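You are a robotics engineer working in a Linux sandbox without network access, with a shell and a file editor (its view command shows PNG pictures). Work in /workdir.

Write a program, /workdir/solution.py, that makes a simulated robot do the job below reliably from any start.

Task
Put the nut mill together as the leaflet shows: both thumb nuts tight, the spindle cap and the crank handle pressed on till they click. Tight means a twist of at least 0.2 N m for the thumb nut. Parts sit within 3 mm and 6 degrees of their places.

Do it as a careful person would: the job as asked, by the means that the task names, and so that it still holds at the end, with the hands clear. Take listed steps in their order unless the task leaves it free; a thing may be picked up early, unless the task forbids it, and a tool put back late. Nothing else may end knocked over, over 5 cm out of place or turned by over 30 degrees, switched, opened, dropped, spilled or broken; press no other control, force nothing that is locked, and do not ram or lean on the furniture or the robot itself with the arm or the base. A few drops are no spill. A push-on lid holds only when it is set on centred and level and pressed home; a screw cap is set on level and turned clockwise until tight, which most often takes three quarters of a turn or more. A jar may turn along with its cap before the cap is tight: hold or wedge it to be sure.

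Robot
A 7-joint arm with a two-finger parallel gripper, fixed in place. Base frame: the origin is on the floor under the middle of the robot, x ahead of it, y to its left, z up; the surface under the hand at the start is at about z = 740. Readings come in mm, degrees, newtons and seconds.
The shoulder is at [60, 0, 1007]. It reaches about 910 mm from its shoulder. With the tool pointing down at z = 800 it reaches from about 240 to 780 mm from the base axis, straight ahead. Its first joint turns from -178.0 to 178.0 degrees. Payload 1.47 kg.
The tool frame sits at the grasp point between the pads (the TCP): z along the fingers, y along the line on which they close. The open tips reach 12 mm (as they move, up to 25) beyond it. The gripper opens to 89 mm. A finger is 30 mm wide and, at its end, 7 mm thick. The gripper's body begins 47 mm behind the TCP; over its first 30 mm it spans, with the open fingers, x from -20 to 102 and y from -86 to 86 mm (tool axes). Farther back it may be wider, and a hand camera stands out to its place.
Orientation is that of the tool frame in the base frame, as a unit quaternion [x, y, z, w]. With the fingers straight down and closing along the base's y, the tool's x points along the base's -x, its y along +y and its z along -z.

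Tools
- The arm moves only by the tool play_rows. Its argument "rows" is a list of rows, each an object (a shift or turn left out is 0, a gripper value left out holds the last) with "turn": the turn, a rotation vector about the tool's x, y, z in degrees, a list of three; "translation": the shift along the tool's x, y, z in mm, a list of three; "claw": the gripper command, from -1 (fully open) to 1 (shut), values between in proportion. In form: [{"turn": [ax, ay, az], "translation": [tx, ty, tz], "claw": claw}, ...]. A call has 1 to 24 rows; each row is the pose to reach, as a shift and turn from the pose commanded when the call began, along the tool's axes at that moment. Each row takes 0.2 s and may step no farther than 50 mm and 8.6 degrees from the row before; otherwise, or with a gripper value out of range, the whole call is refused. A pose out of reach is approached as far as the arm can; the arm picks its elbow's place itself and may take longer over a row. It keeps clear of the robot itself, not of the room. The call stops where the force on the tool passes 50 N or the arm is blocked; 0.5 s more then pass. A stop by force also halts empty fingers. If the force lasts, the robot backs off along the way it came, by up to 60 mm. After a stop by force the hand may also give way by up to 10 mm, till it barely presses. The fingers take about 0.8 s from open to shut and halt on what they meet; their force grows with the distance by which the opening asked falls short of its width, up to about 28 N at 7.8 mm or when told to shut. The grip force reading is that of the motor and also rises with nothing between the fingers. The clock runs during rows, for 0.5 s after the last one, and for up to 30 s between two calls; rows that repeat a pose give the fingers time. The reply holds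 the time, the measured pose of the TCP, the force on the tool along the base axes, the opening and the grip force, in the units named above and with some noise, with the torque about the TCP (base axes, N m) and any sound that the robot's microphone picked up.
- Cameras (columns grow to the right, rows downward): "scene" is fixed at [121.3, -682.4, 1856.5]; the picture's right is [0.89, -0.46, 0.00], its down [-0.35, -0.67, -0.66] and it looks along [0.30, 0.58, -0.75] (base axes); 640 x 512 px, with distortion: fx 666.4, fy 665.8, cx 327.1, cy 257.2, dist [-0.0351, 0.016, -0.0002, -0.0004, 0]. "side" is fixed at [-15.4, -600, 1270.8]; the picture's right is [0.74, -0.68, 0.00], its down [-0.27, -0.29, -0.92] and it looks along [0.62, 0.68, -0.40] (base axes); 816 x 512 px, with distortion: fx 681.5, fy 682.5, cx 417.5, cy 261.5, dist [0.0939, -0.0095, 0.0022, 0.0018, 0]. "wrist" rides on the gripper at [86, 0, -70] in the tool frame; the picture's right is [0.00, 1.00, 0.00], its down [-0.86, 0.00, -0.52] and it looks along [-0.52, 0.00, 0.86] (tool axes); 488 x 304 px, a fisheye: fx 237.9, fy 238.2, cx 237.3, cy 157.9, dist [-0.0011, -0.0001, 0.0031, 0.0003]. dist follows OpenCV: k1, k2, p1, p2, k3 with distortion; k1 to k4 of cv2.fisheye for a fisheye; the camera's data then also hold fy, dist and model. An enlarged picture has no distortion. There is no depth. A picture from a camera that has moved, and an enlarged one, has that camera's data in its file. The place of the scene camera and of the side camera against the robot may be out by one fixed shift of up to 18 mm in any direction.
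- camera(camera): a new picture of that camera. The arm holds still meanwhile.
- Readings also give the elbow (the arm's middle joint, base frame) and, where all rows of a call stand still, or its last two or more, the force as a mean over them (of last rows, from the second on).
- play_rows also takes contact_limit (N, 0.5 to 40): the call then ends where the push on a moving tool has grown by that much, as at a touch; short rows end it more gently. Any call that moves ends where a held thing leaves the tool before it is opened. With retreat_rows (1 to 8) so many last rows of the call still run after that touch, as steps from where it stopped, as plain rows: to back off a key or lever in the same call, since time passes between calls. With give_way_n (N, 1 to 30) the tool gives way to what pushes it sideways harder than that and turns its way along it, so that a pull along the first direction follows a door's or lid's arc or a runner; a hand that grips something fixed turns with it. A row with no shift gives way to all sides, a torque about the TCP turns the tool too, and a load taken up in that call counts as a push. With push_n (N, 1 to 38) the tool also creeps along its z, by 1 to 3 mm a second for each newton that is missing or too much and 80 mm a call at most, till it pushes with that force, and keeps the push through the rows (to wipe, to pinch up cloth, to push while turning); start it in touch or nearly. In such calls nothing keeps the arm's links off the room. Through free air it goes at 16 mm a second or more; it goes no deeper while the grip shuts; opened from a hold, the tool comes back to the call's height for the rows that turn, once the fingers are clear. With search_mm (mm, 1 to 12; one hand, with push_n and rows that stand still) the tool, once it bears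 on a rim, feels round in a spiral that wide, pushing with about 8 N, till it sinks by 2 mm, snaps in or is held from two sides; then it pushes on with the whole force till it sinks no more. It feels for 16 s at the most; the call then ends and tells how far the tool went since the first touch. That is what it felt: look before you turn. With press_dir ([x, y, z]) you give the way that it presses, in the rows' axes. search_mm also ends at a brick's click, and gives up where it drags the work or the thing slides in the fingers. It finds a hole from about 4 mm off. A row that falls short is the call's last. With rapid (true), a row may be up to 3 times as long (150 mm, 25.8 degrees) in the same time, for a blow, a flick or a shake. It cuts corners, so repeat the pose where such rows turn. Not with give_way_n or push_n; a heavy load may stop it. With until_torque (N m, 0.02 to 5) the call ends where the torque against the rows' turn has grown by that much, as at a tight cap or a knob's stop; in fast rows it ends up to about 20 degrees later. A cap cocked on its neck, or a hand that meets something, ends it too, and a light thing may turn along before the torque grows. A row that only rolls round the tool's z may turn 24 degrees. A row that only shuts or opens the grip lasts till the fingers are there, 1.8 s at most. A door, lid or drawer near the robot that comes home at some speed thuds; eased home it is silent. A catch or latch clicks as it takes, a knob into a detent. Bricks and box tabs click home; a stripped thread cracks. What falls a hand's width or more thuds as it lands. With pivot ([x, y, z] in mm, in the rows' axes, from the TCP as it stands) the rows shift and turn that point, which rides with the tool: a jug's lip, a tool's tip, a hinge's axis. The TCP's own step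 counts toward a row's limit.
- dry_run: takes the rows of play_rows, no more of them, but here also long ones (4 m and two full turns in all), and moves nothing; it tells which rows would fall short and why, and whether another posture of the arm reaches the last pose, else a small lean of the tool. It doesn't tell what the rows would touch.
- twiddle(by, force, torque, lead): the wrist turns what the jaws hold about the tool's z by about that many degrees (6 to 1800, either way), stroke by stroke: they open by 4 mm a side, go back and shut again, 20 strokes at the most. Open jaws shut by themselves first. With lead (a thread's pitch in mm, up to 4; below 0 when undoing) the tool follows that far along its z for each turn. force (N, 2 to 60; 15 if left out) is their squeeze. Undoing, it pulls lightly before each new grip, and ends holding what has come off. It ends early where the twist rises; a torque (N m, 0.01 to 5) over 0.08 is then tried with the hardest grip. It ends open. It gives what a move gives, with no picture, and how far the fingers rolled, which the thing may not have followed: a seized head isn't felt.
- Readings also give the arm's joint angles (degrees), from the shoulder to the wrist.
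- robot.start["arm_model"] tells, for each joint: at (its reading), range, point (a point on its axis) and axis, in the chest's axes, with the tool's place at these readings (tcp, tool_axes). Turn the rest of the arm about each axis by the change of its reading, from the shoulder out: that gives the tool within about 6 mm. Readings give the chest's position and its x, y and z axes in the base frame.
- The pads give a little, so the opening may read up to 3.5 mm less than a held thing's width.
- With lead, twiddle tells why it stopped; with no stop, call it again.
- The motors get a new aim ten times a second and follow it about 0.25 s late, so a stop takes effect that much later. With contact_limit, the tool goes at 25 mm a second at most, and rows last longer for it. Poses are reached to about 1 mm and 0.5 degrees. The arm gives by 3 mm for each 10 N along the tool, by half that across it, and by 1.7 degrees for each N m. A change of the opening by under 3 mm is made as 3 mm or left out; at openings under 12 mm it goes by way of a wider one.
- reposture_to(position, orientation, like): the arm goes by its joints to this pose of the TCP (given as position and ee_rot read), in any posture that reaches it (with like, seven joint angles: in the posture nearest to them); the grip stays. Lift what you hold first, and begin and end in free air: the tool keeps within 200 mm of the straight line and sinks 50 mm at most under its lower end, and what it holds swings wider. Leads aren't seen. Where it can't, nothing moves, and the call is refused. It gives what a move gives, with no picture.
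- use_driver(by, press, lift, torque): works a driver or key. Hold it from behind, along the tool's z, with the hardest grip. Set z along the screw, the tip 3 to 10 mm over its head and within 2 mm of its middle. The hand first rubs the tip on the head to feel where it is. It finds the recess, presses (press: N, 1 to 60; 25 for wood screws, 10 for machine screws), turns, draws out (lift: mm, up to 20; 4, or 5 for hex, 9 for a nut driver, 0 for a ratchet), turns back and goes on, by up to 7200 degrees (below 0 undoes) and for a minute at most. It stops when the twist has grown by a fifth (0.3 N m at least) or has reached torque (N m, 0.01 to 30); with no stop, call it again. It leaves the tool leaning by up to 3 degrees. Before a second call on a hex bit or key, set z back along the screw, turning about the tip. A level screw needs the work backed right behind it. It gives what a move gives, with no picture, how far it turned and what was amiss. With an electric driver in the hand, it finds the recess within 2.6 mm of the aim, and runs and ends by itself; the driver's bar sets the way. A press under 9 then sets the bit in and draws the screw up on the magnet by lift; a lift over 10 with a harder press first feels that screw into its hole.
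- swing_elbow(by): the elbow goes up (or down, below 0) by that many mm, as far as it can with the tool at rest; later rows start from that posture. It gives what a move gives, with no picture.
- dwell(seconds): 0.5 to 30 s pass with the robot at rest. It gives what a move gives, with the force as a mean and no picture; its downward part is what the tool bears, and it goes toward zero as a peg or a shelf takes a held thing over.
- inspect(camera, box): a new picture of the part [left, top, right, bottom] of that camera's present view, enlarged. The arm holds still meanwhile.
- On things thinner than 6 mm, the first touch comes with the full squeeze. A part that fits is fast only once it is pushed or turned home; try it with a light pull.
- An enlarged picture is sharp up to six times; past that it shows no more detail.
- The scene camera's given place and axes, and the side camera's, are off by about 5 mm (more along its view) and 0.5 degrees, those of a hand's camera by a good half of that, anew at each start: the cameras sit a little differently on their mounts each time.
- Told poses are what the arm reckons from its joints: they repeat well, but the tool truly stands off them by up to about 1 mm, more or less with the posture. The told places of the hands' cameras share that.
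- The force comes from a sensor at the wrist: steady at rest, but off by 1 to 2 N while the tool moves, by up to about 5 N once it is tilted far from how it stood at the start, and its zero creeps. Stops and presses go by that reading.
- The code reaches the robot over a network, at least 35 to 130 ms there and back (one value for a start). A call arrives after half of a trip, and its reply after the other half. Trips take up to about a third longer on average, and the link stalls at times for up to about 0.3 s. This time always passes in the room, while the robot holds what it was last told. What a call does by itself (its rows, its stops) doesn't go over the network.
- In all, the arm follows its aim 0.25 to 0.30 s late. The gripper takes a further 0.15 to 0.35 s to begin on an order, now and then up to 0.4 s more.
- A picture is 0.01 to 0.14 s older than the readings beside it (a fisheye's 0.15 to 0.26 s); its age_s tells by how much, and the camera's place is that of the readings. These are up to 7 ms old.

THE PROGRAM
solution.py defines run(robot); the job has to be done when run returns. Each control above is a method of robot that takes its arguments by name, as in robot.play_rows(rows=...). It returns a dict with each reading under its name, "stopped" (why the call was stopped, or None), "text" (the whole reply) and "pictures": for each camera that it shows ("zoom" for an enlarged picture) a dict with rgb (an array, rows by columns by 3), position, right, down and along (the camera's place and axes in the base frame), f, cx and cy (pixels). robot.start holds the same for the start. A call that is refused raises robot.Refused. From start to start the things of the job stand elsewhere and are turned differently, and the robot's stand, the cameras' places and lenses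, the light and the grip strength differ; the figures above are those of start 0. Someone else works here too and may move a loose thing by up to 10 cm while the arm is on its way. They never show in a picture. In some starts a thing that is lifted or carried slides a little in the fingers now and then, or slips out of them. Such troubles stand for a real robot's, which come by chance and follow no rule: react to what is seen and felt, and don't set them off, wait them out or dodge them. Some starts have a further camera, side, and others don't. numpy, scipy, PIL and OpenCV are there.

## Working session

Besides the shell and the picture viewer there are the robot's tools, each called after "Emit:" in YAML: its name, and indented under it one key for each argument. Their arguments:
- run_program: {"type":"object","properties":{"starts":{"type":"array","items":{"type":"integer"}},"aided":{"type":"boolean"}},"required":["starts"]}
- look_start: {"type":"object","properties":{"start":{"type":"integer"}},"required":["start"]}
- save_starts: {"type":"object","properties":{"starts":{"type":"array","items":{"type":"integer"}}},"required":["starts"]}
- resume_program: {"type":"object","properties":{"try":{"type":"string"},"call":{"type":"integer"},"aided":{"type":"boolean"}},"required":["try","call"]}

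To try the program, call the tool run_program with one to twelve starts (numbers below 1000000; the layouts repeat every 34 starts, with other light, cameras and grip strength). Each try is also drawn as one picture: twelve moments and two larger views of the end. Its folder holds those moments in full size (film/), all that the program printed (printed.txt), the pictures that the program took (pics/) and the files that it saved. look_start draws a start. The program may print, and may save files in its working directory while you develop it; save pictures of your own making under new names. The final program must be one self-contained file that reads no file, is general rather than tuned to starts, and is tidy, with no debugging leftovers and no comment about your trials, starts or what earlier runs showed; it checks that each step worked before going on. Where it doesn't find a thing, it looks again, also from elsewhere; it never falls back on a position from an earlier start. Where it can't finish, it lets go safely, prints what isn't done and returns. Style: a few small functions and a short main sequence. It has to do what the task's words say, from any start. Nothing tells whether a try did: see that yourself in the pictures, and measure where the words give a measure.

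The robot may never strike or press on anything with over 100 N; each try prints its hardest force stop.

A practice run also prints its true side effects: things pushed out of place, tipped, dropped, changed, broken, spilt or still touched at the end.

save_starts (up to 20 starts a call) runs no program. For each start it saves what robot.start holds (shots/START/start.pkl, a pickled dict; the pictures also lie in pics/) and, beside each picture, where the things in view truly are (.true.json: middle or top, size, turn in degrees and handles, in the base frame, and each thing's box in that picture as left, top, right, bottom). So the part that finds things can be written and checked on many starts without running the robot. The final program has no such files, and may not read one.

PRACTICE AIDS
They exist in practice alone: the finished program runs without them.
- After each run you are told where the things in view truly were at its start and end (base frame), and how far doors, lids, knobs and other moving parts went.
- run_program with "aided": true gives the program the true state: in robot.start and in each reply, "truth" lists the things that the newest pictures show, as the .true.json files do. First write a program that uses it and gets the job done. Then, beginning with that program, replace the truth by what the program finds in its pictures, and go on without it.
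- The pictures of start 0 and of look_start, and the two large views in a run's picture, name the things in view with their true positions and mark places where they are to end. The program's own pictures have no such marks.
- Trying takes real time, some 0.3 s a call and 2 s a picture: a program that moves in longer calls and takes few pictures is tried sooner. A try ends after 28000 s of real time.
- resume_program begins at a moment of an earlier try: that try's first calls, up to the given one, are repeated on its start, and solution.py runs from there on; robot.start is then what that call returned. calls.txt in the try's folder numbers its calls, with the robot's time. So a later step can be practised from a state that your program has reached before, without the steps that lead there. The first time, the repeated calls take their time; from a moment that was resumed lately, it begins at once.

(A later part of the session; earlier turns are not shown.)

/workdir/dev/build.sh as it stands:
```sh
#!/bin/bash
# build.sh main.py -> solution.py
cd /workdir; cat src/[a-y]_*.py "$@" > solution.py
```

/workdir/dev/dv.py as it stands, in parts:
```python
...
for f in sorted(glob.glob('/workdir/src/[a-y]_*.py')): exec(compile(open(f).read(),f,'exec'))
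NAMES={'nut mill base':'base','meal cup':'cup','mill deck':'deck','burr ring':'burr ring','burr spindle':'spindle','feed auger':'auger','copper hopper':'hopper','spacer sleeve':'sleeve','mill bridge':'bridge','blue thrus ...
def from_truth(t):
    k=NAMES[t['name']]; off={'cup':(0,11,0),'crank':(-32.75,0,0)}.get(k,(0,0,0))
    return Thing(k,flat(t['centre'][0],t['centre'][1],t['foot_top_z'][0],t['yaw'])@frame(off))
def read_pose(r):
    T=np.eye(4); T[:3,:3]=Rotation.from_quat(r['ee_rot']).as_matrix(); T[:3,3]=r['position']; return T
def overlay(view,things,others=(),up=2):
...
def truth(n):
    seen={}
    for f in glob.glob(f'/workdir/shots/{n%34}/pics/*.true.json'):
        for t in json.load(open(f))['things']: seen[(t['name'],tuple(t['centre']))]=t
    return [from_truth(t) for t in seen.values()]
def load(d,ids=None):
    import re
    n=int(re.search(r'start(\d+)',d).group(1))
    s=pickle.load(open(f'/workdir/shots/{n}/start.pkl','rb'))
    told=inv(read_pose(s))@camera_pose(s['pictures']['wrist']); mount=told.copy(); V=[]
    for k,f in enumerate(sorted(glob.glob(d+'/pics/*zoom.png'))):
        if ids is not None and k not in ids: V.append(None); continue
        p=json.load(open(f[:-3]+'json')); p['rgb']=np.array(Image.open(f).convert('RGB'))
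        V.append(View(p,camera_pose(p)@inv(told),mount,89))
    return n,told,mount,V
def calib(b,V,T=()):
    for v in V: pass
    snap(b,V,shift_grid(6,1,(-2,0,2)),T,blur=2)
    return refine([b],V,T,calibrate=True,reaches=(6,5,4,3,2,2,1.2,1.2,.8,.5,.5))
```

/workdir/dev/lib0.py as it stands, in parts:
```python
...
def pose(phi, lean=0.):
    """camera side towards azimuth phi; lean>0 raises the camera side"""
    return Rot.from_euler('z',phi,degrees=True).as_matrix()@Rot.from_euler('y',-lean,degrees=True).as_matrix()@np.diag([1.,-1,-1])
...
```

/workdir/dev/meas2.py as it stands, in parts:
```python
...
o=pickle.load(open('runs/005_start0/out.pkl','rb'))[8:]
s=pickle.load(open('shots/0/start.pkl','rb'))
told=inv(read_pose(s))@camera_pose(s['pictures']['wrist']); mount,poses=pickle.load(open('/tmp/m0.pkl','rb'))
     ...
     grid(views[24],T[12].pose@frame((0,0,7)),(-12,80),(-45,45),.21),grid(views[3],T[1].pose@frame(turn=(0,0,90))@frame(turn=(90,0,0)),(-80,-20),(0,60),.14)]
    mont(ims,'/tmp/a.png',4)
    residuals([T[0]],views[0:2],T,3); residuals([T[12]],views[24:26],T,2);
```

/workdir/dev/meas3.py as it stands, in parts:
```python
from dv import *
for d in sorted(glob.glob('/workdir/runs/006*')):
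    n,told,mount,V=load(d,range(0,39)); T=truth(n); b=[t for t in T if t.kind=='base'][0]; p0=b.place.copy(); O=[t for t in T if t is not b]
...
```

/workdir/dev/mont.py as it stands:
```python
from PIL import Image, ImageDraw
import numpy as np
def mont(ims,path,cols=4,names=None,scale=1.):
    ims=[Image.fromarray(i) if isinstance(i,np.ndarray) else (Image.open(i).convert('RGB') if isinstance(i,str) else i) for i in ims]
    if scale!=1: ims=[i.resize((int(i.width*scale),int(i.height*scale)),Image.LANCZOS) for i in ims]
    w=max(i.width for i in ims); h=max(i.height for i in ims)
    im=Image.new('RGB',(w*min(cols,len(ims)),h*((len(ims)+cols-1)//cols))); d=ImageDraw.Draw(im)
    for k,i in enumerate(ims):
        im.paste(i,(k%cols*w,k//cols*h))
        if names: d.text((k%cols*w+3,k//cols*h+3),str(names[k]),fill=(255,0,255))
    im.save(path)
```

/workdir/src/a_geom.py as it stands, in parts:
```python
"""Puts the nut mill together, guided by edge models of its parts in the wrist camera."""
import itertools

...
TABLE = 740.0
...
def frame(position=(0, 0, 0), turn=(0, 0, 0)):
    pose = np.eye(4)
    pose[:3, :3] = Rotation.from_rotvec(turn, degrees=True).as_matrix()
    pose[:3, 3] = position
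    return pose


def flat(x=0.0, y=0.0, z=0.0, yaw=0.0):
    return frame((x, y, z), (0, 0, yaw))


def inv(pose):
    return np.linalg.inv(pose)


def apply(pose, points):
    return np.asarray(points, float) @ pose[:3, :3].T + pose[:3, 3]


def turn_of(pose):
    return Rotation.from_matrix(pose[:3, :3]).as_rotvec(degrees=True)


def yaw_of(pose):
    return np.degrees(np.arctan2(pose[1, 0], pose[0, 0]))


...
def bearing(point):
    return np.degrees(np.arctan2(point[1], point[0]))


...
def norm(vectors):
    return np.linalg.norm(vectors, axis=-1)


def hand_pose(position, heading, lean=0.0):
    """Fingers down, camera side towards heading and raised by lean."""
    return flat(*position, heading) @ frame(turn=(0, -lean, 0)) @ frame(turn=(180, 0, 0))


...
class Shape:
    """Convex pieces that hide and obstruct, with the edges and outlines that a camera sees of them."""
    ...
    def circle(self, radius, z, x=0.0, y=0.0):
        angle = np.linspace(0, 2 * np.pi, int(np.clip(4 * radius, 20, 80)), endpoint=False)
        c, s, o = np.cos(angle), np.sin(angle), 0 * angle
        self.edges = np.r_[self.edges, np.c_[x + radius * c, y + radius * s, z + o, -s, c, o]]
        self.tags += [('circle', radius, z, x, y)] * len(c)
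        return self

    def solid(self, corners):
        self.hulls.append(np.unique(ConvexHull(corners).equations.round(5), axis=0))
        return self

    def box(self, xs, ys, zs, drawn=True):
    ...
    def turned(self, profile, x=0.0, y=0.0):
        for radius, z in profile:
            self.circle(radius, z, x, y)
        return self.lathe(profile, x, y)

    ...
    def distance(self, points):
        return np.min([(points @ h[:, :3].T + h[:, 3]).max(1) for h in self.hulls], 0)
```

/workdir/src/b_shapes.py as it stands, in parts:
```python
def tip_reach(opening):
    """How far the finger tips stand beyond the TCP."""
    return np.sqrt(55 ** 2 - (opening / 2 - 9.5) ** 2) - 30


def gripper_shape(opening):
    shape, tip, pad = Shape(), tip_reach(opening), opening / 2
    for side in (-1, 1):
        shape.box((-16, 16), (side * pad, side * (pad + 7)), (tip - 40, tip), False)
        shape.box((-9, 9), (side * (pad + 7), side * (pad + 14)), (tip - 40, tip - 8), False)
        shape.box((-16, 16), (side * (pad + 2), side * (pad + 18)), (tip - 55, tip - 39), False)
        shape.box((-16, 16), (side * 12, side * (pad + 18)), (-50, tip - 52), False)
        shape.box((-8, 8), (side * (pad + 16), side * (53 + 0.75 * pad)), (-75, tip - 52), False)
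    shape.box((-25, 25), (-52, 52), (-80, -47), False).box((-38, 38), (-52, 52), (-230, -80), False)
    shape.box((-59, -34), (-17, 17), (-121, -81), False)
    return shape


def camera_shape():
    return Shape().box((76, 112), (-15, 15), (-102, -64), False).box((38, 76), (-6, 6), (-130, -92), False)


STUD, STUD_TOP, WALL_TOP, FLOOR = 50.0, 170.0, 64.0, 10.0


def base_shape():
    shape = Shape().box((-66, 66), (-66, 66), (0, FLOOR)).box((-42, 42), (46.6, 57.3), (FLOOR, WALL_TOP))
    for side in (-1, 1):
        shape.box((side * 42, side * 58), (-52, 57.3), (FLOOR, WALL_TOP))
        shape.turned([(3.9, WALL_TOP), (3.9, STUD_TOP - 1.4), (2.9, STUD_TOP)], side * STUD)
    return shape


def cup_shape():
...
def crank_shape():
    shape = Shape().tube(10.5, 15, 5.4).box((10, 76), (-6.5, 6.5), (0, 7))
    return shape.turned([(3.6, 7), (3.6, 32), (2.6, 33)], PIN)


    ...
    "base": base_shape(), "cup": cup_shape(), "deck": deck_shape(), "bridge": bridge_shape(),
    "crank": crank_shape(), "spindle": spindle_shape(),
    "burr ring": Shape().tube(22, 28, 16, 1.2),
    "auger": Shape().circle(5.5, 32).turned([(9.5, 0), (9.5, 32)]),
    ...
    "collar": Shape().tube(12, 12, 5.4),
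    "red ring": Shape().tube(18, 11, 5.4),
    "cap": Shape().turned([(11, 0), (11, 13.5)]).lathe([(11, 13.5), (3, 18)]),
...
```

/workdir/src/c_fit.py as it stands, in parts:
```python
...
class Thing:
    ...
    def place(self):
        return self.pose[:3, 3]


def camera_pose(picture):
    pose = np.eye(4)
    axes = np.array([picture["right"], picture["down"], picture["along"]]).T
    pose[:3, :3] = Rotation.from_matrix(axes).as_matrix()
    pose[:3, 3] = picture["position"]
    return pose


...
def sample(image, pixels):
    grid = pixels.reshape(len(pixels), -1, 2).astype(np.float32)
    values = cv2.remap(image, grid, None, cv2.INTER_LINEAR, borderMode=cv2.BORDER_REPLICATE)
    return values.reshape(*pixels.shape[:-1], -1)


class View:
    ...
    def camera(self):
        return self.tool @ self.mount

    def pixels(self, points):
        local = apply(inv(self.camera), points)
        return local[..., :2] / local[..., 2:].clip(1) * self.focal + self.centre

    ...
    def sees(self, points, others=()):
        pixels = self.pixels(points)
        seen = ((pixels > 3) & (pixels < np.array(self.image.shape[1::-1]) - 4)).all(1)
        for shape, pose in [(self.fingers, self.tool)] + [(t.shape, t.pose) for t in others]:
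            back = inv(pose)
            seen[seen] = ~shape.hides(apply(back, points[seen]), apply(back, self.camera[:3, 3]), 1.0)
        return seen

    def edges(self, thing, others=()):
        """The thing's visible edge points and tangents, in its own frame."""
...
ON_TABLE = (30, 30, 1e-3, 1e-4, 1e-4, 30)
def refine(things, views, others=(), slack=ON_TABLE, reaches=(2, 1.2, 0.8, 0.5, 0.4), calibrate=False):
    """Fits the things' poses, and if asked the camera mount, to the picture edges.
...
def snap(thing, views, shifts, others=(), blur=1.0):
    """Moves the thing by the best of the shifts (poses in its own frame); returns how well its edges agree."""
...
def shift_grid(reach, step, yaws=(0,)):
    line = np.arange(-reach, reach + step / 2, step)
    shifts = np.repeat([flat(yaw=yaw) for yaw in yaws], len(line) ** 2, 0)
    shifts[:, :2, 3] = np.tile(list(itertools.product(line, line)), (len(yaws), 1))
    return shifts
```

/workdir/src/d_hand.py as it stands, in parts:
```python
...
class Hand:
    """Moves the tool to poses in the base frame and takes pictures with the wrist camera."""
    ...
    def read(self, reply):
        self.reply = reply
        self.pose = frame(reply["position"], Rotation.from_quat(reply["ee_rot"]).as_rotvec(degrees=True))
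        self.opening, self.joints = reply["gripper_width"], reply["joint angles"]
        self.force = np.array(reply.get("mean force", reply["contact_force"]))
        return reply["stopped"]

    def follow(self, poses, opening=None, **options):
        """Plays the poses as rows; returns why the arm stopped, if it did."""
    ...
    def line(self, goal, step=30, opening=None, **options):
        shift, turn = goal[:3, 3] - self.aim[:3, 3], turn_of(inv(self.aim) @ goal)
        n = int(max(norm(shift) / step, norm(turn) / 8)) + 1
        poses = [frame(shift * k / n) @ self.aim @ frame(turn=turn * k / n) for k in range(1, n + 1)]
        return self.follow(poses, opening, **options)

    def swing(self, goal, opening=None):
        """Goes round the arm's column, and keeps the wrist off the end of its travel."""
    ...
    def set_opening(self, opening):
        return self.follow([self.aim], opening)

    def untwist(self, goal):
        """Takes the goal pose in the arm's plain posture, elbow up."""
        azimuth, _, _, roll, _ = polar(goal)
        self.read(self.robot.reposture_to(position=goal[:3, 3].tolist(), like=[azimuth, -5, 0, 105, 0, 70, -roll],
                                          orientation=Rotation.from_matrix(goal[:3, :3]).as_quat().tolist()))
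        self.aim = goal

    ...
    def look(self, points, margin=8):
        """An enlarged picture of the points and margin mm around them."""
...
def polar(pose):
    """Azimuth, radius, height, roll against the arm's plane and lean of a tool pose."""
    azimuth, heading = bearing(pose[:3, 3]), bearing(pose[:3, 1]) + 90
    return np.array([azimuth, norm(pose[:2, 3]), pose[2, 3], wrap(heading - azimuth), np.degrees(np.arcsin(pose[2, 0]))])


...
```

```bash
cd /workdir; cat > dev/meas4.py <<'E'
from dv import *
import time
for d in sorted(glob.glob('/workdir/runs/006*')):
    n,told,mount,V=load(d,range(0,39)); T=truth(n); b=[t for t in T if t.kind=='base'][0]; P=[t.place.copy() for t in T]
    t0=time.time()
    U=[v for v in V[:32] if v.sees(b.place[None])[0]]
    print(len(U),calib(b,U,T),mount[:3,3],turn_of(inv(told)@mount),time.time()-t0)
    for t in T:
        U=[v for v in V[:32] if v.sees(t.place[None])[0]]
        snap(t,U,shift_grid(5,1),T,blur=1.5)
    print(refine(T,V[:32],T,calibrate=True,reaches=(2,2,1.2,1,1)),mount[:3,3],turn_of(inv(told)@mount),time.time()-t0)
    print(refine(T,V[:36],T,calibrate=True,reaches=(1.5,1,1,.6,.6)),mount[:3,3],turn_of(inv(told)@mount),time.time()-t0)
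    print(np.array([t.place-p for t,p in zip(T,P)])[:,:2].T)
    for v in V[:36]:
        if not v.sees(b.place[None])[0]: continue
        t=Thing('base',b.pose.copy()); refine([t],[v],[x for x in T if x is not b],reaches=(1,.6,.4)); print('  ',(t.place-b.place)[:2],round(yaw_of(t.pose)-yaw_of(b.pose),2),end='')
    print()
    def grid(v,P,ur,vr,res,step=5):
        U,W=np.meshgrid(np.arange(*ur,res),np.arange(*vr,res))
        im=sample(np.exp(v.image)-20,v.pixels(apply(P,np.dstack([U,W,0*U])))); im=(255*(im.clip(0,255)/255)**0.55).astype(np.uint8).copy()
        for u in range(int(np.ceil(ur[0]/step)*step),int(ur[1]),step):
            for w in range(int(np.ceil(vr[0]/step)*step),int(vr[1]),step):
                x,y=int(round((u-ur[0])/res)),int(round((w-vr[0])/res)); cv2.circle(im,(x,y),1 if (u%(2*step) or w%(2*step)) else 2,(255,0,255),-1)
            if u%(2*step)==0: cv2.putText(im,str(u),(int((u-ur[0])/res)-8,im.shape[0]-3),0,.35,(255,255,0))
        for w in range(int(np.ceil(vr[0]/step/2)*step*2),int(vr[1]),step*2): cv2.putText(im,str(w),(0,int((w-vr[0])/res)+3),0,.35,(255,255,0))
        return im
    ims=ims if n else []
    ims+=[grid(V[36],V[36].tool@frame((0,-44.45,0))@frame(turn=(90,0,0)),(-25,25),(-32,20),.13),grid(V[37],V[37].tool@frame((0,44.45,0))@frame(turn=(90,0,0)),(-25,25),(-32,20),.13),
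      grid(V[38],V[38].tool@frame((15,0,0))@frame(turn=(90,0,0))@frame(turn=(0,90,0)),(-30,30),(-22,30),.13)]
mont(ims,'/tmp/a.png',3)
E
python3 dev/meas4.py
```

```text
8 0.88931197 [ 84.65  -3.15 -70.14] [ 0.15 -0.21  0.11] 1.1501407623291016
0.847284 [ 84.93  -3.11 -70.86] [ 0.1  -0.17  0.14] 7.9435694217681885
0.84418523 [ 84.8   -3.56 -70.81] [ 0.09 -0.14  0.13] 14.086923360824585
[[ 2.19  0.86  2.17  1.56  2.27  2.31  1.3   1.99  2.08  1.44  1.73  1.6   1.32  1.45  1.5   2.19]
 [-1.39 -1.89 -1.79 -1.85 -1.48 -2.37 -2.24 -2.41 -1.58 -2.17 -1.71 -2.33 -2.3  -2.06 -1.38 -2.06]]
   [ 0.08 -0.13] -0.02   [ 0.47 -0.73] -0.11   [-0.51  0.27] -0.43   [-0.38 -0.72] 0.82   [-0.26  0.38] -0.32   [-0.36  0.01] 0.25   [-0.    0.23] -0.05   [ 0.04 -0.18] -0.05   [0.06 0.38] 0.06   [-0.12  0.54] -0.07   [0.57 0.09] -0.07   [0.06 0.09] 0.01   [-0.13 -0.17] 0.13   [-0.21 -0.16] 0.06   [0.19 0.14] -0.09
9 0.8551258 [ 84.15   0.45 -67.88] [-0.16  0.15 -0.11] 1.2595841884613037
0.85386044 [ 83.68   0.55 -68.47] [-0.19  0.22 -0.01] 7.390368938446045
0.85336906 [ 83.68   0.89 -68.43] [-0.2   0.21  0.02] 13.123985767364502
[[1.9  2.46 2.51 2.21 2.21 1.81 2.37 2.37 2.87 1.76 1.8  2.66 2.22 1.82 2.19 2.5 ]
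 [0.36 0.12 0.77 0.08 0.56 1.06 0.66 1.01 0.92 0.3  0.34 0.32 0.4  0.89 0.3  0.35]]
   [ 0.09 -0.95] -0.19   [-0.11 -0.38] -0.03   [ 0.2  -0.14] 0.01   [-0.04 -0.04] 0.21   [-0.05  0.33] -0.17   [-0.07  0.54] -0.02   [0.25 0.35] -0.19   [0.09 0.18] -0.01   [ 0.07 -0.  ] -0.05   [-0.15 -0.03] -0.0   [-0.31 -0.27] 0.05   [-0.08 -0.03] -0.01
```

View /tmp/a.png

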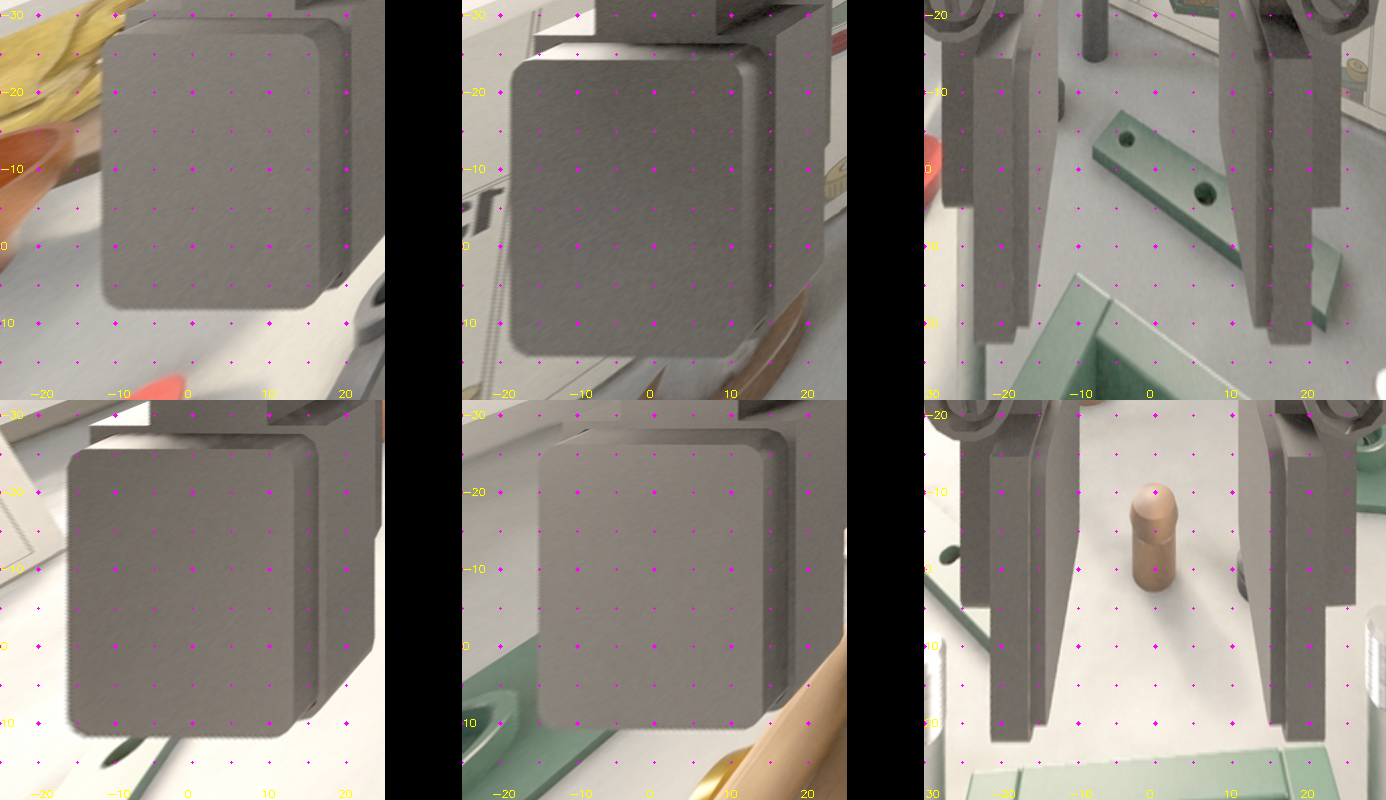

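```bash
cd /workdir; cat > dev/meas5.py <<'E'
from dv import *
s=pickle.load(open('shots/0/start.pkl','rb'))
def ray(c,u):
    p=s['pictures'][c]; K=np.array([[p['f'],0,p['cx']],[0,p['fy'],p['cy']],[0,0,1]])
    x=cv2.undistortPoints(np.array([[u]],float),K,p['dist'])[0,0]; d=camera_pose(p)[:3,:3]@[*x,1]; return p['position'],d/norm(d)
def tri(a,b):
    A=0;B=0
    for o,d in (ray('side',a),ray('scene',b)): M=np.eye(3)-np.outer(d,d); A=A+M; B=B+M@o
    return np.linalg.solve(A,B)
TL,TR,BR=tri((448,125),(446,85)),tri((650,163),(579,203)),tri((581,348),(497,306)); print(TL,TR,BR,norm(TL-TR),norm(TR-BR))
n,told,mount,V=load('/workdir/runs/006_start0',range(32)); mount[:]=frame((84.8,-3.56,-70.81))@frame(turn=turn_of(told))@frame(turn=(.09,-.14,.13))
from scipy.optimize import minimize
ex=(TR-TL); yaw=bearing(ex); c=BR-ex/2; sl=np.degrees(np.arcsin((TR-BR)[2]/norm(TR-BR))); print(yaw,c,sl)
def ims(x,res):
    P=flat(c[0],c[1],TABLE,yaw+x[0])@frame((0,x[1],0),(sl+x[2],0,0)); U,W=np.meshgrid(np.arange(-240,240,res),np.arange(320,-15,-res)); X=apply(P,np.dstack([U,W,0*U])); out=[]
    for v in V[:32]:
        m=v.sees(X.reshape(-1,3)).reshape(U.shape)
        if m.mean()>.1: im=sample(v.image,v.pixels(X)).mean(2); im=im-cv2.GaussianBlur(im,(0,0),6/res); im[~m]=np.nan; out.append(im)
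    return np.array(out),P
import warnings; warnings.simplefilter('ignore')
def cost(x): return -np.nanmean(np.nanmean(ims(x,2)[0],0)[20:150,30:210]**2)
x=minimize(cost,[0,0,0],method='Nelder-Mead',options=dict(initial_simplex=[[0,0,0],[1,0,0],[0,8,0],[0,0,2]],maxfev=70)).x
I,P=ims(x,.4); print(x,sl+x[2],P[:3,3],yaw+x[0])
im=np.dstack([(np.nan_to_num(np.nanmedian(I,0))*250+150).clip(0,255).astype(np.uint8)]*3).copy()
for u in range(-240,240,20): cv2.putText(im,str(u),(int((u+240)/.4),im.shape[0]-3),0,.35,(255,0,0)); cv2.line(im,(int((u+240)/.4),800),(int((u+240)/.4),830),(255,0,0))
for w in range(0,320,10): cv2.putText(im,str(w),(20,int((320-w)/.4)+3),0,.35,(255,0,0)); cv2.line(im,(0,int((320-w)/.4)),(18,int((320-w)/.4)),(255,0,0))
Image.fromarray(im).save('/tmp/a.png')
E
python3 dev/meas5.py
```

```text
[943.14 338.19 979.83] [945.41 -96.69 987.73] [849.79 -69.44 689.77] 434.9644758354106 314.1144492355605
-89.70109031002416 [848.65 148.   685.82] 71.54584293472398
[-0.5   7.14  2.39] 73.9333271031507 [855.79 147.97 740.  ] -90.20171682091473
```

View /tmp/a.png

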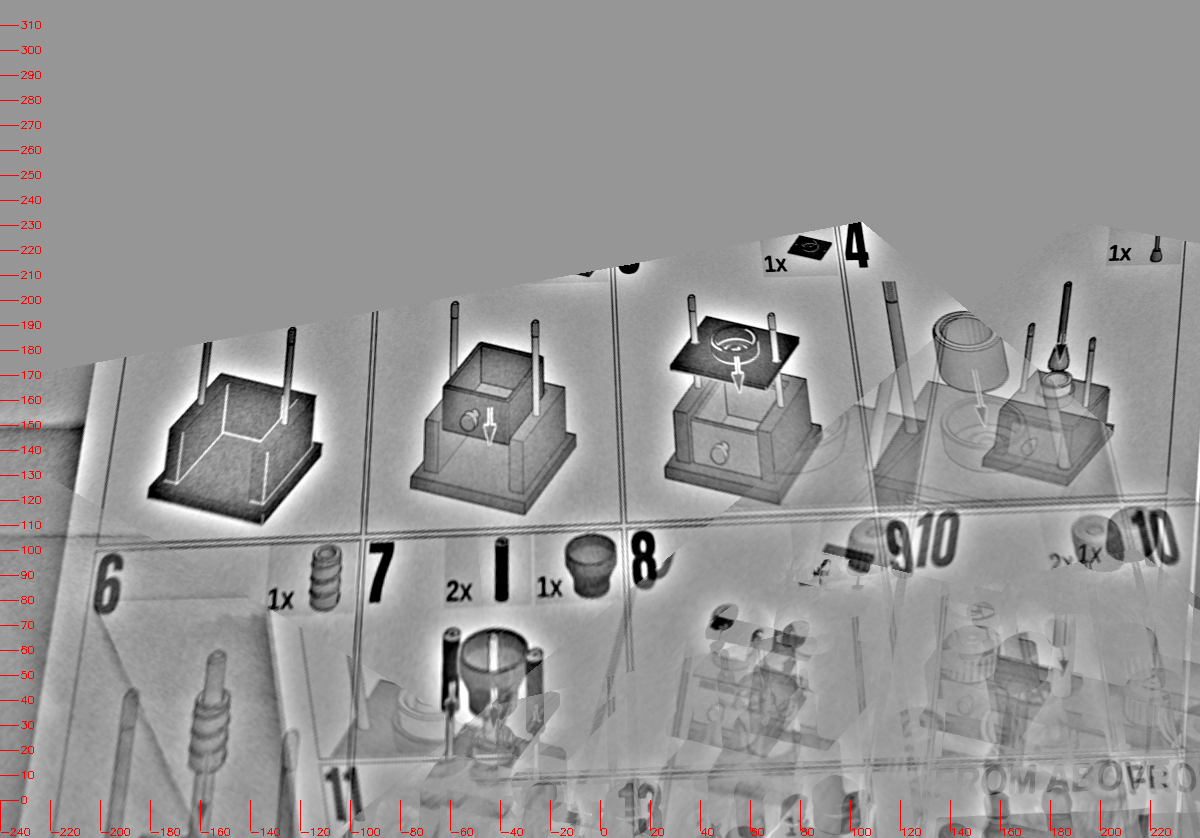

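```bash
cd /workdir; python3 - <<'E'
s=open('dev/meas5.py').read()
s=s.replace("tri((581,348),(497,306)); print","(lambda o,d:o+d*(740-o[2])/d[2])(*ray('side',(581,348))); print")
open('dev/meas5.py','w').write(s)
E
python3 dev/meas5.py
```

```text
[943.14 338.19 979.83] [945.41 -96.69 987.73] [ 773.5  -104.81  740.  ] 434.9644758354106 301.6459981200228
-89.70109031002416 [772.36 112.63 736.05] 55.211444250116685
[  1.29 -10.69   4.93] 60.136898210141766 [761.68 112.34 740.  ] -88.41606851416613
```

View /tmp/a.png

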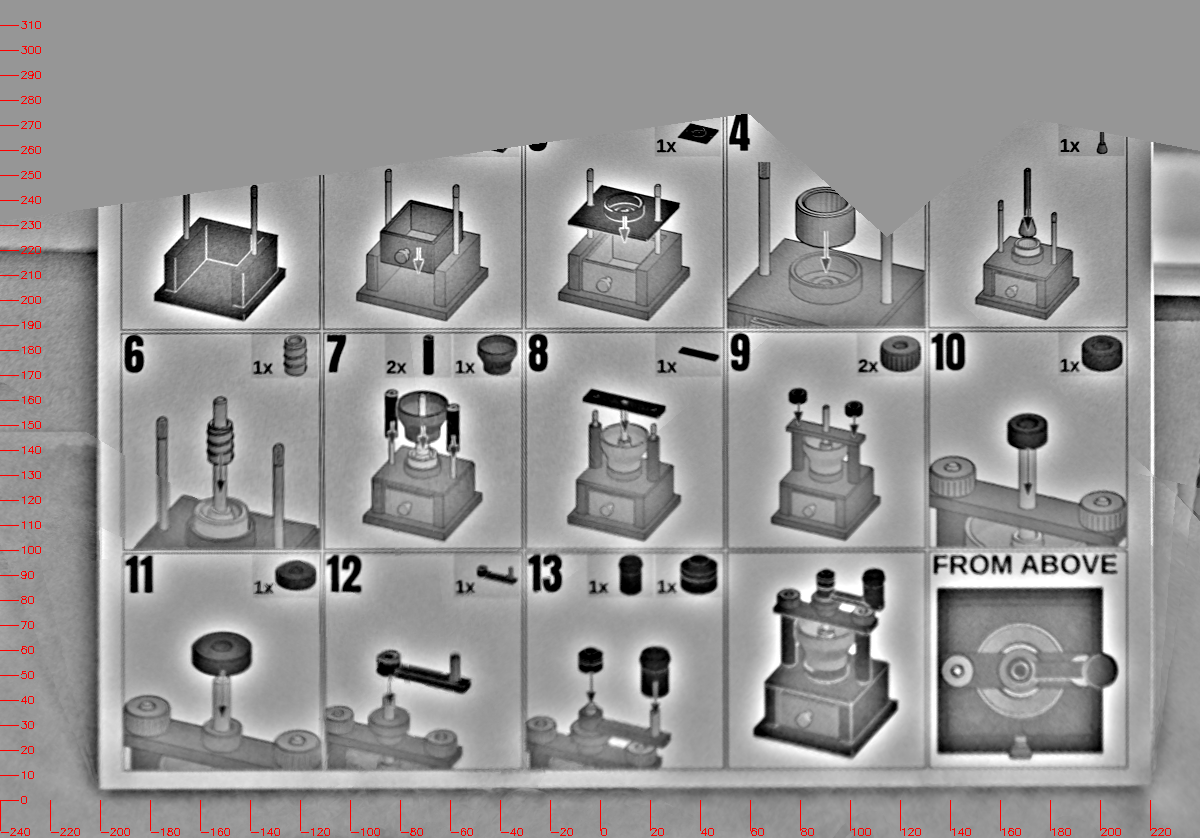

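```bash
cd /workdir; python3 - <<'E'
s=open('src/b_shapes.py').read()
a=s.index('def tip_reach'); b=s.index('STUD, STUD_TOP')
s=s[:a]+'''def tip_reach(opening):
    """How far the finger tips stand beyond the TCP."""
    return np.sqrt(55 ** 2 - (opening / 2 - 9.5) ** 2) - 30.5


@functools.lru_cache(None)
def gripper_shape(opening, camera=False):
    shape, tip, pad = Shape(), tip_reach(opening), opening / 2
    for side in (-1, 1):
        shape.box((-16, 16), (side * pad, side * (pad + 7.5)), (tip - 40, tip), False)
        shape.box((-9, 9), (side * (pad + 7), side * (pad + 14)), (tip - 40, tip - 8), False)
        shape.box((-16, 16), (side * (pad + 2), side * (pad + 18)), (tip - 55, tip - 39), False)
        shape.box((-16, 16), (side * min(12, pad + 2), side * (pad + 18)), (-50, tip - 52), False)
        shape.box((-8, 8), (side * (pad + 16), side * (53 + 0.75 * pad)), (-75, tip - 52), False)
    for half, zs in ((26, (-62, -47)), (30, (-90, -62)), (38, (-230, -90))):
        shape.box((-half, half), (-52, 52), zs, False)
    if camera:
        shape.box((-59, -34), (-17, 17), (-121, -81), False).box((38, 76), (-6, 6), (-130, -92), False)
        shape.box((74, 112), (-15, 15), (-102, -62), False)
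    return shape


def leaflet_shape():
    shape, slope = Shape(), np.array([0, 0.5, 0.866])
    for up in (4, 12.5, 100, 188):
        shape.line(up * slope - (201, 0, 0), up * slope + (201, 0, 0))
    for x in (-210.5, -201, -120.8, -40.3, 40.3, 120.8, 201, 210.5):
        shape.line(12 * slope + (x, 0, 0), 188 * slope + (x, 0, 0))
    shape.skin = np.array([up * slope + (x, 0, 0) for x in (-211, 211) for up in range(0, 311, 10)])
    return shape.solid(np.r_[shape.skin, [(-211, 155, 0), (211, 155, 0)]])


'''+s[b:]
s=s.replace('"crank": crank_shape(),','"leaflet": leaflet_shape(), "crank": crank_shape(),')
s=s.replace('''    "burr ring"''','''    "stand": Shape().turned([(22, 0), (22, 13)]),
    "stud tip": Shape().turned([(3.9, -18), (3.9, -1.4), (2.9, 0)]),
    "spindle tip": Shape().turned([(5, -25), (5, -1.5), (3.5, 0)]),
    "pin tip": Shape().turned([(3.6, -24), (3.6, -1), (2.6, 0)]),
    "burr ring"''')
open('src/b_shapes.py','w').write(s)
s=open('src/a_geom.py').read().replace("import itertools","import functools\nimport itertools"); open('src/a_geom.py','w').write(s)
s=open('src/c_fit.py').read().replace("gripper_shape(opening)","gripper_shape(round(opening))"); open('src/c_fit.py','w').write(s)
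E
cat > src/f_plan.py <<'E'
# ---------------------------------------------------------------- choosing grips

# kind: (width, height of the finger tips, where across the part, opening to approach with)
GRIPS = {
    "cup": (4, 36, -44, 26), "deck": (54, 8, 0, 74), "burr ring": (44, 17, 0, 64), "spindle": (10, 104, 0, 32),
    "auger": (20, 20, 0, 40), "sleeve": (19, 52, 0, 40), "hopper": (76, 42, 0, 89), "bridge": (28, 1.5, 0, 48),
    "nut": (27, 2.5, 0, 46), "collar": (24, 2, 0, 44), "red ring": (36, 1.5, 0, 56), "crank": (21, 2, 0, 42),
    "cap": (22, 3, 0, 42), "handle": (27, 12, 0, 46),
}
SYMMETRY = {"base": 360, "cup": 360, "crank": 360, "leaflet": 360, "deck": 180, "bridge": 180}
SHOULDER = np.array([60.0, 0.0, 1007.0])


def grip_pose(kind, heading, lean):
    """The tool's pose in the part's frame. A leaning finger holds the part near its lower corner."""
    width, low, across, _ = GRIPS[kind]
    inset = min(9, 25 * np.sin(np.radians(lean)))
    rise = (15 - inset) * np.sin(np.radians(lean))
    return hand_pose((0, across, low + rise), heading, lean) @ frame((inset, 0, -tip_reach(width)))


def stretch(tool):
    """By how many mm the pose lies beyond the arm's easy reach."""
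    flange = tool[:3, 3] - 247 * tool[:3, 2]
    outward = np.r_[flange[:2] - SHOULDER[:2], 0]
    outward -= tool[:3, 2] * (outward @ tool[:3, 2])
    return norm(flange - 76 * outward / norm(outward) - SHOULDER) - 640


def raised(tool, rise):
    """The pose lifted, and drawn in where the arm does not reach so high."""
    lifted = frame((0, 0, rise)) @ tool
    while stretch(lifted) > 0:
        lifted = frame(apply(flat(yaw=bearing(tool[:3, 3])), (-2, 0, 0))) @ lifted
    return lifted


def clearance(tool, opening, obstacles, rises=(0, 12, 25, 45, 70, 100, 140)):
    """The least room between the hand and the obstacles on its way down to the pose."""
    hand, room = gripper_shape(opening, True), 30.0
    near = [t for t in obstacles if t.kind == "leaflet" or norm(t.place[:2] - tool[:2, 3]) < 230]
    skin = np.concatenate([apply(t.pose, t.shape.skin) for t in near] + [np.zeros((1, 3))])
    for rise in rises:
        pose = raised(tool, rise)
        close = skin[(skin[:, 2] > pose[2, 3] - 55) & (norm(skin[:, :2] - pose[:2, 3]) < 150)]
        if len(close):
            room = min(room, hand.distance(apply(inv(pose), close)).min())
        for thing in near:
            if thing.kind == "leaflet":
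                room = min(room, thing.shape.distance(apply(inv(thing.pose) @ pose, hand.skin)).min() - 4)
    return room


def pose_cost(tool, opening, obstacles):
    roll = abs(polar(tool)[3])
    if stretch(tool) > 0 or roll > 168:
        return np.inf
    room = clearance(tool, opening, obstacles)
    return np.inf if room < 1 else roll / 180 + 20 / room + max(0, stretch(tool) + 15) / 10


def plan_grip(thing, goals, obstacles, leans=(0, 8, 15, 22, 30)):
    """The best grip that suits both where the thing is and one of its goal poses: (cost, grip, goal)."""
    width, _, _, opening = GRIPS[thing.kind]
    free = thing.kind not in SYMMETRY or thing.kind == "deck"
    best = (np.inf, None, None)
    for lean in leans:
        if best[0] < lean / 4 + 1:
            break
        grips = [grip_pose(thing.kind, heading, lean) for heading in range(0, 360, 15 if free else 180)]
        costs = [pose_cost(thing.pose @ grip, opening, obstacles) + lean / 4 for grip in grips]
        if thing.kind not in SYMMETRY and np.isfinite(min(costs)):
            grips, costs = [grips[np.argmin(costs)]], [min(costs)]
        for (grip, cost), goal in itertools.product(zip(grips, costs), goals):
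            if cost < best[0]:
                cost += pose_cost(goal @ grip, min(opening, width + 12), obstacles)
                best = min(best, (cost, grip, goal), key=lambda plan: plan[0])
    return best


def turns_of(kind, pose):
    """The poses in which the part sits the same."""
    return [pose @ flat(yaw=yaw) for yaw in range(0, 360, SYMMETRY.get(kind, 15))]


E
cat > dev/m_exp1.py <<'E'
import pickle, json
from PIL import Image
np.set_printoptions(precision=2, suppress=True, linewidth=200)
NAMES={'nut mill base':'base','meal cup':'cup','mill deck':'deck','burr ring':'burr ring','burr spindle':'spindle','feed auger':'auger','copper hopper':'hopper','spacer sleeve':'sleeve','mill bridge':'bridge','blue thrust collar':'collar','red setting ring':'red ring','mill crank':'crank','thumb nut':'nut','spindle cap':'cap','handle':'handle'}
def from_truth(t):
    k=NAMES[t['name']]; off={'cup':(0,11,0),'crank':(-32.75,0,0)}.get(k,(0,0,0))
    return Thing(k,flat(t['centre'][0],t['centre'][1],t['foot_top_z'][0],t['yaw'])@frame(off))
N=[0]
def shot(view,things,others,name):
    im=np.clip(np.exp(view.image)-20,0,255).astype(np.uint8).copy()
    for t in things:
        rows=view.edges(t,others)
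        for u,v in view.pixels(apply(t.pose,rows[:,:3])): im[int(round(v)),int(round(u))]=(255,0,255)
    N[0]+=1; Image.fromarray(im).save('o%03d_%s.png'%(N[0],name.replace(' ','_')))
def measure(h,t,others,name,reach=4,slack=ON_TABLE,margin=8):
    v=h.look(apply(t.pose,t.shape.skin),margin); p=t.pose.copy()
    sc=snap(t,[v],shift_grid(reach,reach/8,(-2,-1,0,1,2) if t.kind in SYMMETRY else (0,)),others,blur=reach/6)
    q=refine([t],[v],others,slack,reaches=(1,.7,.5,.4)); shot(v,[t],others,name+'_'+t.kind)
    d=inv(h.pose)[:3,:3]@(t.place-p[:3,3])
    print('  ',name,t.kind,'sc %.2f q %.2f'%(sc,q),'d(tool)',d,'turn',turn_of(inv(p)@t.pose)); return v
def lower(h,z,step,limit):
    st=h.line(frame((0,0,z-h.aim[2,3]))@h.aim,step,contact_limit=limit); return st
def still(h):
    h.read(h.robot.dwell(seconds=0.5)); return h.force
def extra(h): return [l for l in h.reply['text'].split('\n') if l.split(':')[0] not in('t','position','ee_rot','contact_force','mean force','torque','gripper_width','gripper_force','joint angles','elbow','chest position','chest axes') and not l.startswith('joints allow')]
def pick(h,t,T,goals):
    O=[x for x in T if x is not t]
    cost,grip,goal=plan_grip(t,goals,O); print(t.kind,'plan',round(cost,2),polar(t.pose@grip),polar(goal@grip))
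    w,low,_,op=GRIPS[t.kind]; top=t.shape.skin[:,2].max()
    h.swing(raised(t.pose@grip,TABLE+290-(t.pose@grip)[2,3]),op)
    h.line(raised(t.pose@grip,top-low+30)); h.follow([h.aim])
    measure(h,t,O,'over')
    h.line(t.pose@grip@frame((0,0,0)) if 0 else frame((0,0,top-low+8))@t.pose@grip)
    st=h.line(t.pose@grip,4,contact_limit=6); h.follow([h.aim])
    measure(h,t,O,'at',2)
    held=inv(h.pose)@t.pose
    h.set_opening(0); f=still(h); print('   grip',st,h.opening,h.reply['gripper_force'],f,'in tool',held[:3,3])
    base=h.aim
    h.line(raised(base,30),8); st=h.follow([raised(base,r) for r in np.arange(60,TABLE+250-t.place[2],30)]); print('   lifted',st,h.opening,still(h),extra(h))
    t.pose=h.pose@held
    return held,goal
def in_hand(h,t,held,name):
    t.pose=h.pose@held
    measure(h,t,(),name,3,slack=(3,3,.3,1,1,3)); return inv(h.pose)@t.pose
def place(h,t,T,held,local,goal,entry,tip=None):
    b=T[0]; O=[x for x in T if x is not t]; local=inv(b.pose)@goal
    tool=goal@inv(held); h.swing(frame((0,0,h.aim[2,3]-tool[2,3]))@tool); h.follow([h.aim])
    t.pose=h.pose@held; measure(h,b,T,'high')
    tool=b.pose@local@inv(held); h.line(frame((0,0,entry-local[2,3]+14))@tool); h.follow([h.aim])
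    held=in_hand(h,t,held,'held'); goal=b.pose@local
    if tip:
        p=Thing(tip[0],flat(*goal[:2,3],TABLE+tip[1])); measure(h,p,[t],'tip',5); goal[:2,3]=p.place[:2]
    else: measure(h,b,T,'low',2); goal=b.pose@local
    tool=goal@inv(held); z0=tool[2,3]-local[2,3]
    h.line(frame((0,0,entry-local[2,3]+8))@tool,3); f0=still(h); e=(h.pose-h.aim)[:3,3]*(1,1,0)
    h.line(frame((0,0,entry-local[2,3]+3)-e)@tool,2); print('   err',e,(h.pose-tool)[:2,3])
    return held,tool,z0,f0
def report(h,tool,z0,f0,name,st): print('   ',name,st,'z %.1f'%(h.pose[2,3]-z0),'xy',(h.pose-tool)[:2,3],'f',still(h)-f0,'tq',h.reply['torque'],h.opening,extra(h))
def sink(h,tool,z0,f0,zs):
    for z,step in zs:
        st=lower(h,z0+z,step,6); report(h,tool,z0,f0,'to %g'%z,st)
        if st: return st
def leave(h,t,T,held):
    t.pose=h.pose@held; w,low,_,op=GRIPS[t.kind]
    h.set_opening(min(op,w+12)); h.follow([h.aim]); base=h.aim
    h.line(raised(base,40),8); h.follow([raised(base,r) for r in np.arange(60,TABLE+290-base[2,3],30)]+[raised(base,TABLE+290-base[2,3])]*2)
    measure(h,t,T,'after',3); print('    in base',(inv(T[0].pose)@t.pose)[:3,3],[ (x['centre'],x['foot_top_z'],x['tilt'],x['yaw']) for x in h.robot.camera(camera='scene')['truth'] if NAMES[x['name']] in(t.kind,'base')])
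def start(robot):
    h=Hand(robot)
    T=[from_truth(t) for t in robot.start['truth']]+[Thing('handle',flat(471,-20,740)),Thing('leaflet',flat(762,102,740,-88.4))]
    T.append(Thing('stand',flat(*[t for t in T if t.kind=='spindle'][0].place[:2],740)))
    h.untwist(hand_pose((420,0,1060),0))
    h.mount[:]=frame((84.8,-3.56,-70.81))@frame(turn=turn_of(h.told_mount))@frame(turn=(.09,-.14,.13))
    for t in T[:16]: t.pose=frame((1.8,-1.9,0))@t.pose
    return h,T
def run(robot):
    h,T=start(robot); b=T[0]; done=[]
    ST=196
    for kind,at,entry,tip,zs in (('cup',(0,0,10),64,None,[(58,1),(14,4),(7,.7)]),('deck',(0,0,64),170,None,[(164,1),(120,4),(68,4),(61,.7)]),
        ('burr ring',(0,0,70),85,None,[(80,1),(66,.7)]),('spindle',(0,0,64),98,None,[(85,1),(74,1),(58,.7)])):
        t=[x for x in T if x.kind==kind and x not in done][0]; done.append(t); local=frame(at)
        held,goal=pick(h,t,T,turns_of(kind,b.pose@local))
        held,tool,z0,f0=place(h,t,T,held,local,goal,entry,tip)
        sink(h,tool,z0,f0,zs); leave(h,t,T,held)
E
dev/build.sh dev/m_exp1.py
```

```text
(no output)
```

Emit:
run_program:
  starts: [0]
  aided: true

```text
start 0: the program ran to its end; ended at 172 s after 133 calls; force stops 0; side effects: none; picture: runs/007_start0/film.png
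truly, at the start (base frame, mm): nut mill base middle [516.0, 129.0, 825.0], turned -91.0 degrees; meal cup middle [450.0, 320.0, 764.0], turned -72.0 degrees; mill deck middle [675.0, 301.0, 750.0], turned -90.0 degrees; burr ring middle [389.0, 82.0, 754.0], turned -139.0 degrees; burr spindle middle [718.0, 194.0, 813.0], turned -88.0 degrees; feed auger middle [547.0, -166.0, 756.0], turned -84.0 degrees; copper hopper middle [736.0, -177.0, 766.0], turned -127.0 degrees; spacer sleeve middle [658.0, -84.0, 777.0], turned -66.0 degrees; spacer sleeve middle [726.0, -26.0, 777.0], turned -116.0 degrees; mill bridge middle [673.0, 80.0, 744.0], turned -85.0 degrees; blue thrust collar middle [452.0, -71.0, 746.0], turned 178.0 degrees; red setting ring middle [602.0, -61.0, 745.0], turned 143.0 degrees; mill crank middle [530.0, -25.0, 756.0], turned 83.0 degrees; thumb nut middle [424.0, -23.0, 747.0], turned 171.0 degrees; thumb nut middle [385.0, 150.0, 747.0], turned 12.0 degrees; spindle cap middle [673.0, -25.0, 749.0], turned 26.0 degrees
truly, at the end (base frame, mm): nut mill base middle [516.0, 129.0, 825.0], turned -91.0 degrees; meal cup middle [508.0, 130.0, 794.0], turned -91.0 degrees; mill deck middle [514.0, 128.0, 852.0], turned -91.0 degrees; burr ring middle [507.0, 127.0, 868.0], turned -156.0 degrees; burr spindle middle [681.0, 99.0, 753.0], turned -101.0 degrees; feed auger middle [547.0, -166.0, 756.0], turned -84.0 degrees; copper hopper middle [736.0, -177.0, 766.0], turned -127.0 degrees; spacer sleeve middle [658.0, -84.0, 777.0], turned -66.0 degrees; spacer sleeve middle [726.0, -26.0, 777.0], turned -116.0 degrees; mill bridge middle [673.0, 80.0, 744.0], turned -85.0 degrees; blue thrust collar middle [452.0, -71.0, 746.0], turned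 178.0 degrees; red setting ring middle [602.0, -61.0, 745.0], turned 143.0 degrees; mill crank middle [530.0, -25.0, 756.0], turned 83.0 degrees; thumb nut middle [424.0, -23.0, 747.0], turned 171.0 degrees; thumb nut middle [385.0, 150.0, 747.0], turned 12.0 degrees; spindle cap middle [673.0, -25.0, 749.0], turned 26.0 degrees
s the tool got z 109.3 xy [ 0.01 -0.53] f [-0.63  0.15  1.85] tq [-0.03, 0.05, -0.01] 53.2 []
   after deck sc 0.49 q 0.54 d(tool) [ 1.34 -1.88 -0.  ] turn [ 0.   -0.   -0.09]
    in base [ -1.72  -0.76 109.27] [([517.0, 129.0, 825.0], [740.0, 910.0], 0, -91.0), ([514.0, 128.0, 853.0], [828.0, 878.0], 16, -91.0)]
burr ring plan 21.65 [ 11.58 398.92 780.06 -45.58   0.  ] [ 13.83 533.41 850.06 -74.65   0.  ]
   over burr ring sc 0.61 q 0.86 d(tool) [0.1  0.02 0.  ] turn [ 0.  0. -0.]
   at burr ring sc 0.72 q 0.90 d(tool) [ 0.   -0.02 -0.  ] turn [ 0.  0. -0.]
   grip None 43.8 28.0 [-0.02 -0.14  0.27] in tool [-0.15  0.17 40.1 ]
   lifted None 43.8 [ 0.1  -0.38 -1.44] []
   high base sc 0.68 q 0.90 d(tool) [0.09 0.23 0.  ] turn [-0.  0. -0.]
   held burr ring sc 0.19 q 0.39 d(tool) [2.94 0.12 0.13] turn [-0.2  -0.21  0.  ]
   low base sc 0.63 q 0.87 d(tool) [-0.   -0.19  0.  ] turn [ 0.   -0.   -0.13]
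   err [6.63 0.95 0.  ] [4.53 1.65]
    to 80 stopped in row 6: the force on the tool changed by as much as was asked; the commanded pose now lies on the row's line, as far along as the tool got z 102.5 xy [3.83 3.25] f [ -1.96   3.03 -17.73] tq [0.07, 0.09, -0.05] 42.7 []
   after burr ring sc 0.45 q 0.00 d(tool) [2.11 3.68 0.02] turn [-0.  0.  0.]
    in base [  0.11   3.05 102.54] [([516.0, 129.0, 825.0], [740.0, 910.0], 0, -91.0), ([508.0, 127.0, 869.0], [843.0, 895.0], 41, -157.0)]
spindle plan 1.7 [ 14.94 744.99 875.32   2.06   0.  ] [ 13.82 533.4  932.32   0.23  -0.  ]
   over spindle sc 0.54 q 0.66 d(tool) [ 0.14 -0.04  0.  ] turn [-0. -0.  0.]
   at spindle sc 0.53 q 0.70 d(tool) [ 0.02 -0.26 -0.  ] turn [-0. -0.  0.]
   grip None 9.4 27.7 [-0.03 -0.41  0.17] in tool [ -1.08  -1.43 128.5 ]
   lifted None 9.4 [-0.02 -0.16 -1.6 ] []
   high base sc 0.59 q 0.89 d(tool) [0.08 0.36 0.  ] turn [ 0.   -0.    0.05]
   held spindle sc 0.24 q 0.43 d(tool) [-1.51 -2.43 -0.  ] turn [-0.09  0.05 -0.  ]
   low base sc 0.58 q 0.87 d(tool) [ 0.15 -0.3   0.  ] turn [ 0.   -0.    0.04]
   err [4.   0.61 0.  ] [ 1.2  -0.19]
    to 85 stopped in row 16: the force on the tool changed by as much as was asked; the commanded pose now lies on the row's line, as far along as the tool got z 101.8 xy [ 0.9  -0.89] f [ -1.16  -1.27 -13.56] tq [0.07, -0.02, 0.0] 9.4 []
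   after spindle sc 0.08 q 0.23 d(tool) [2.31 3.35 0.02] turn [-0.  0.  0.]
    in base [  2.67   7.42 101.94] [([516.0, 129.0, 825.0], [740.0, 910.0], 0, -91.0), ([681.0, 99.0, 753.0], [731.0, 775.0], 91, -101.0)]
```

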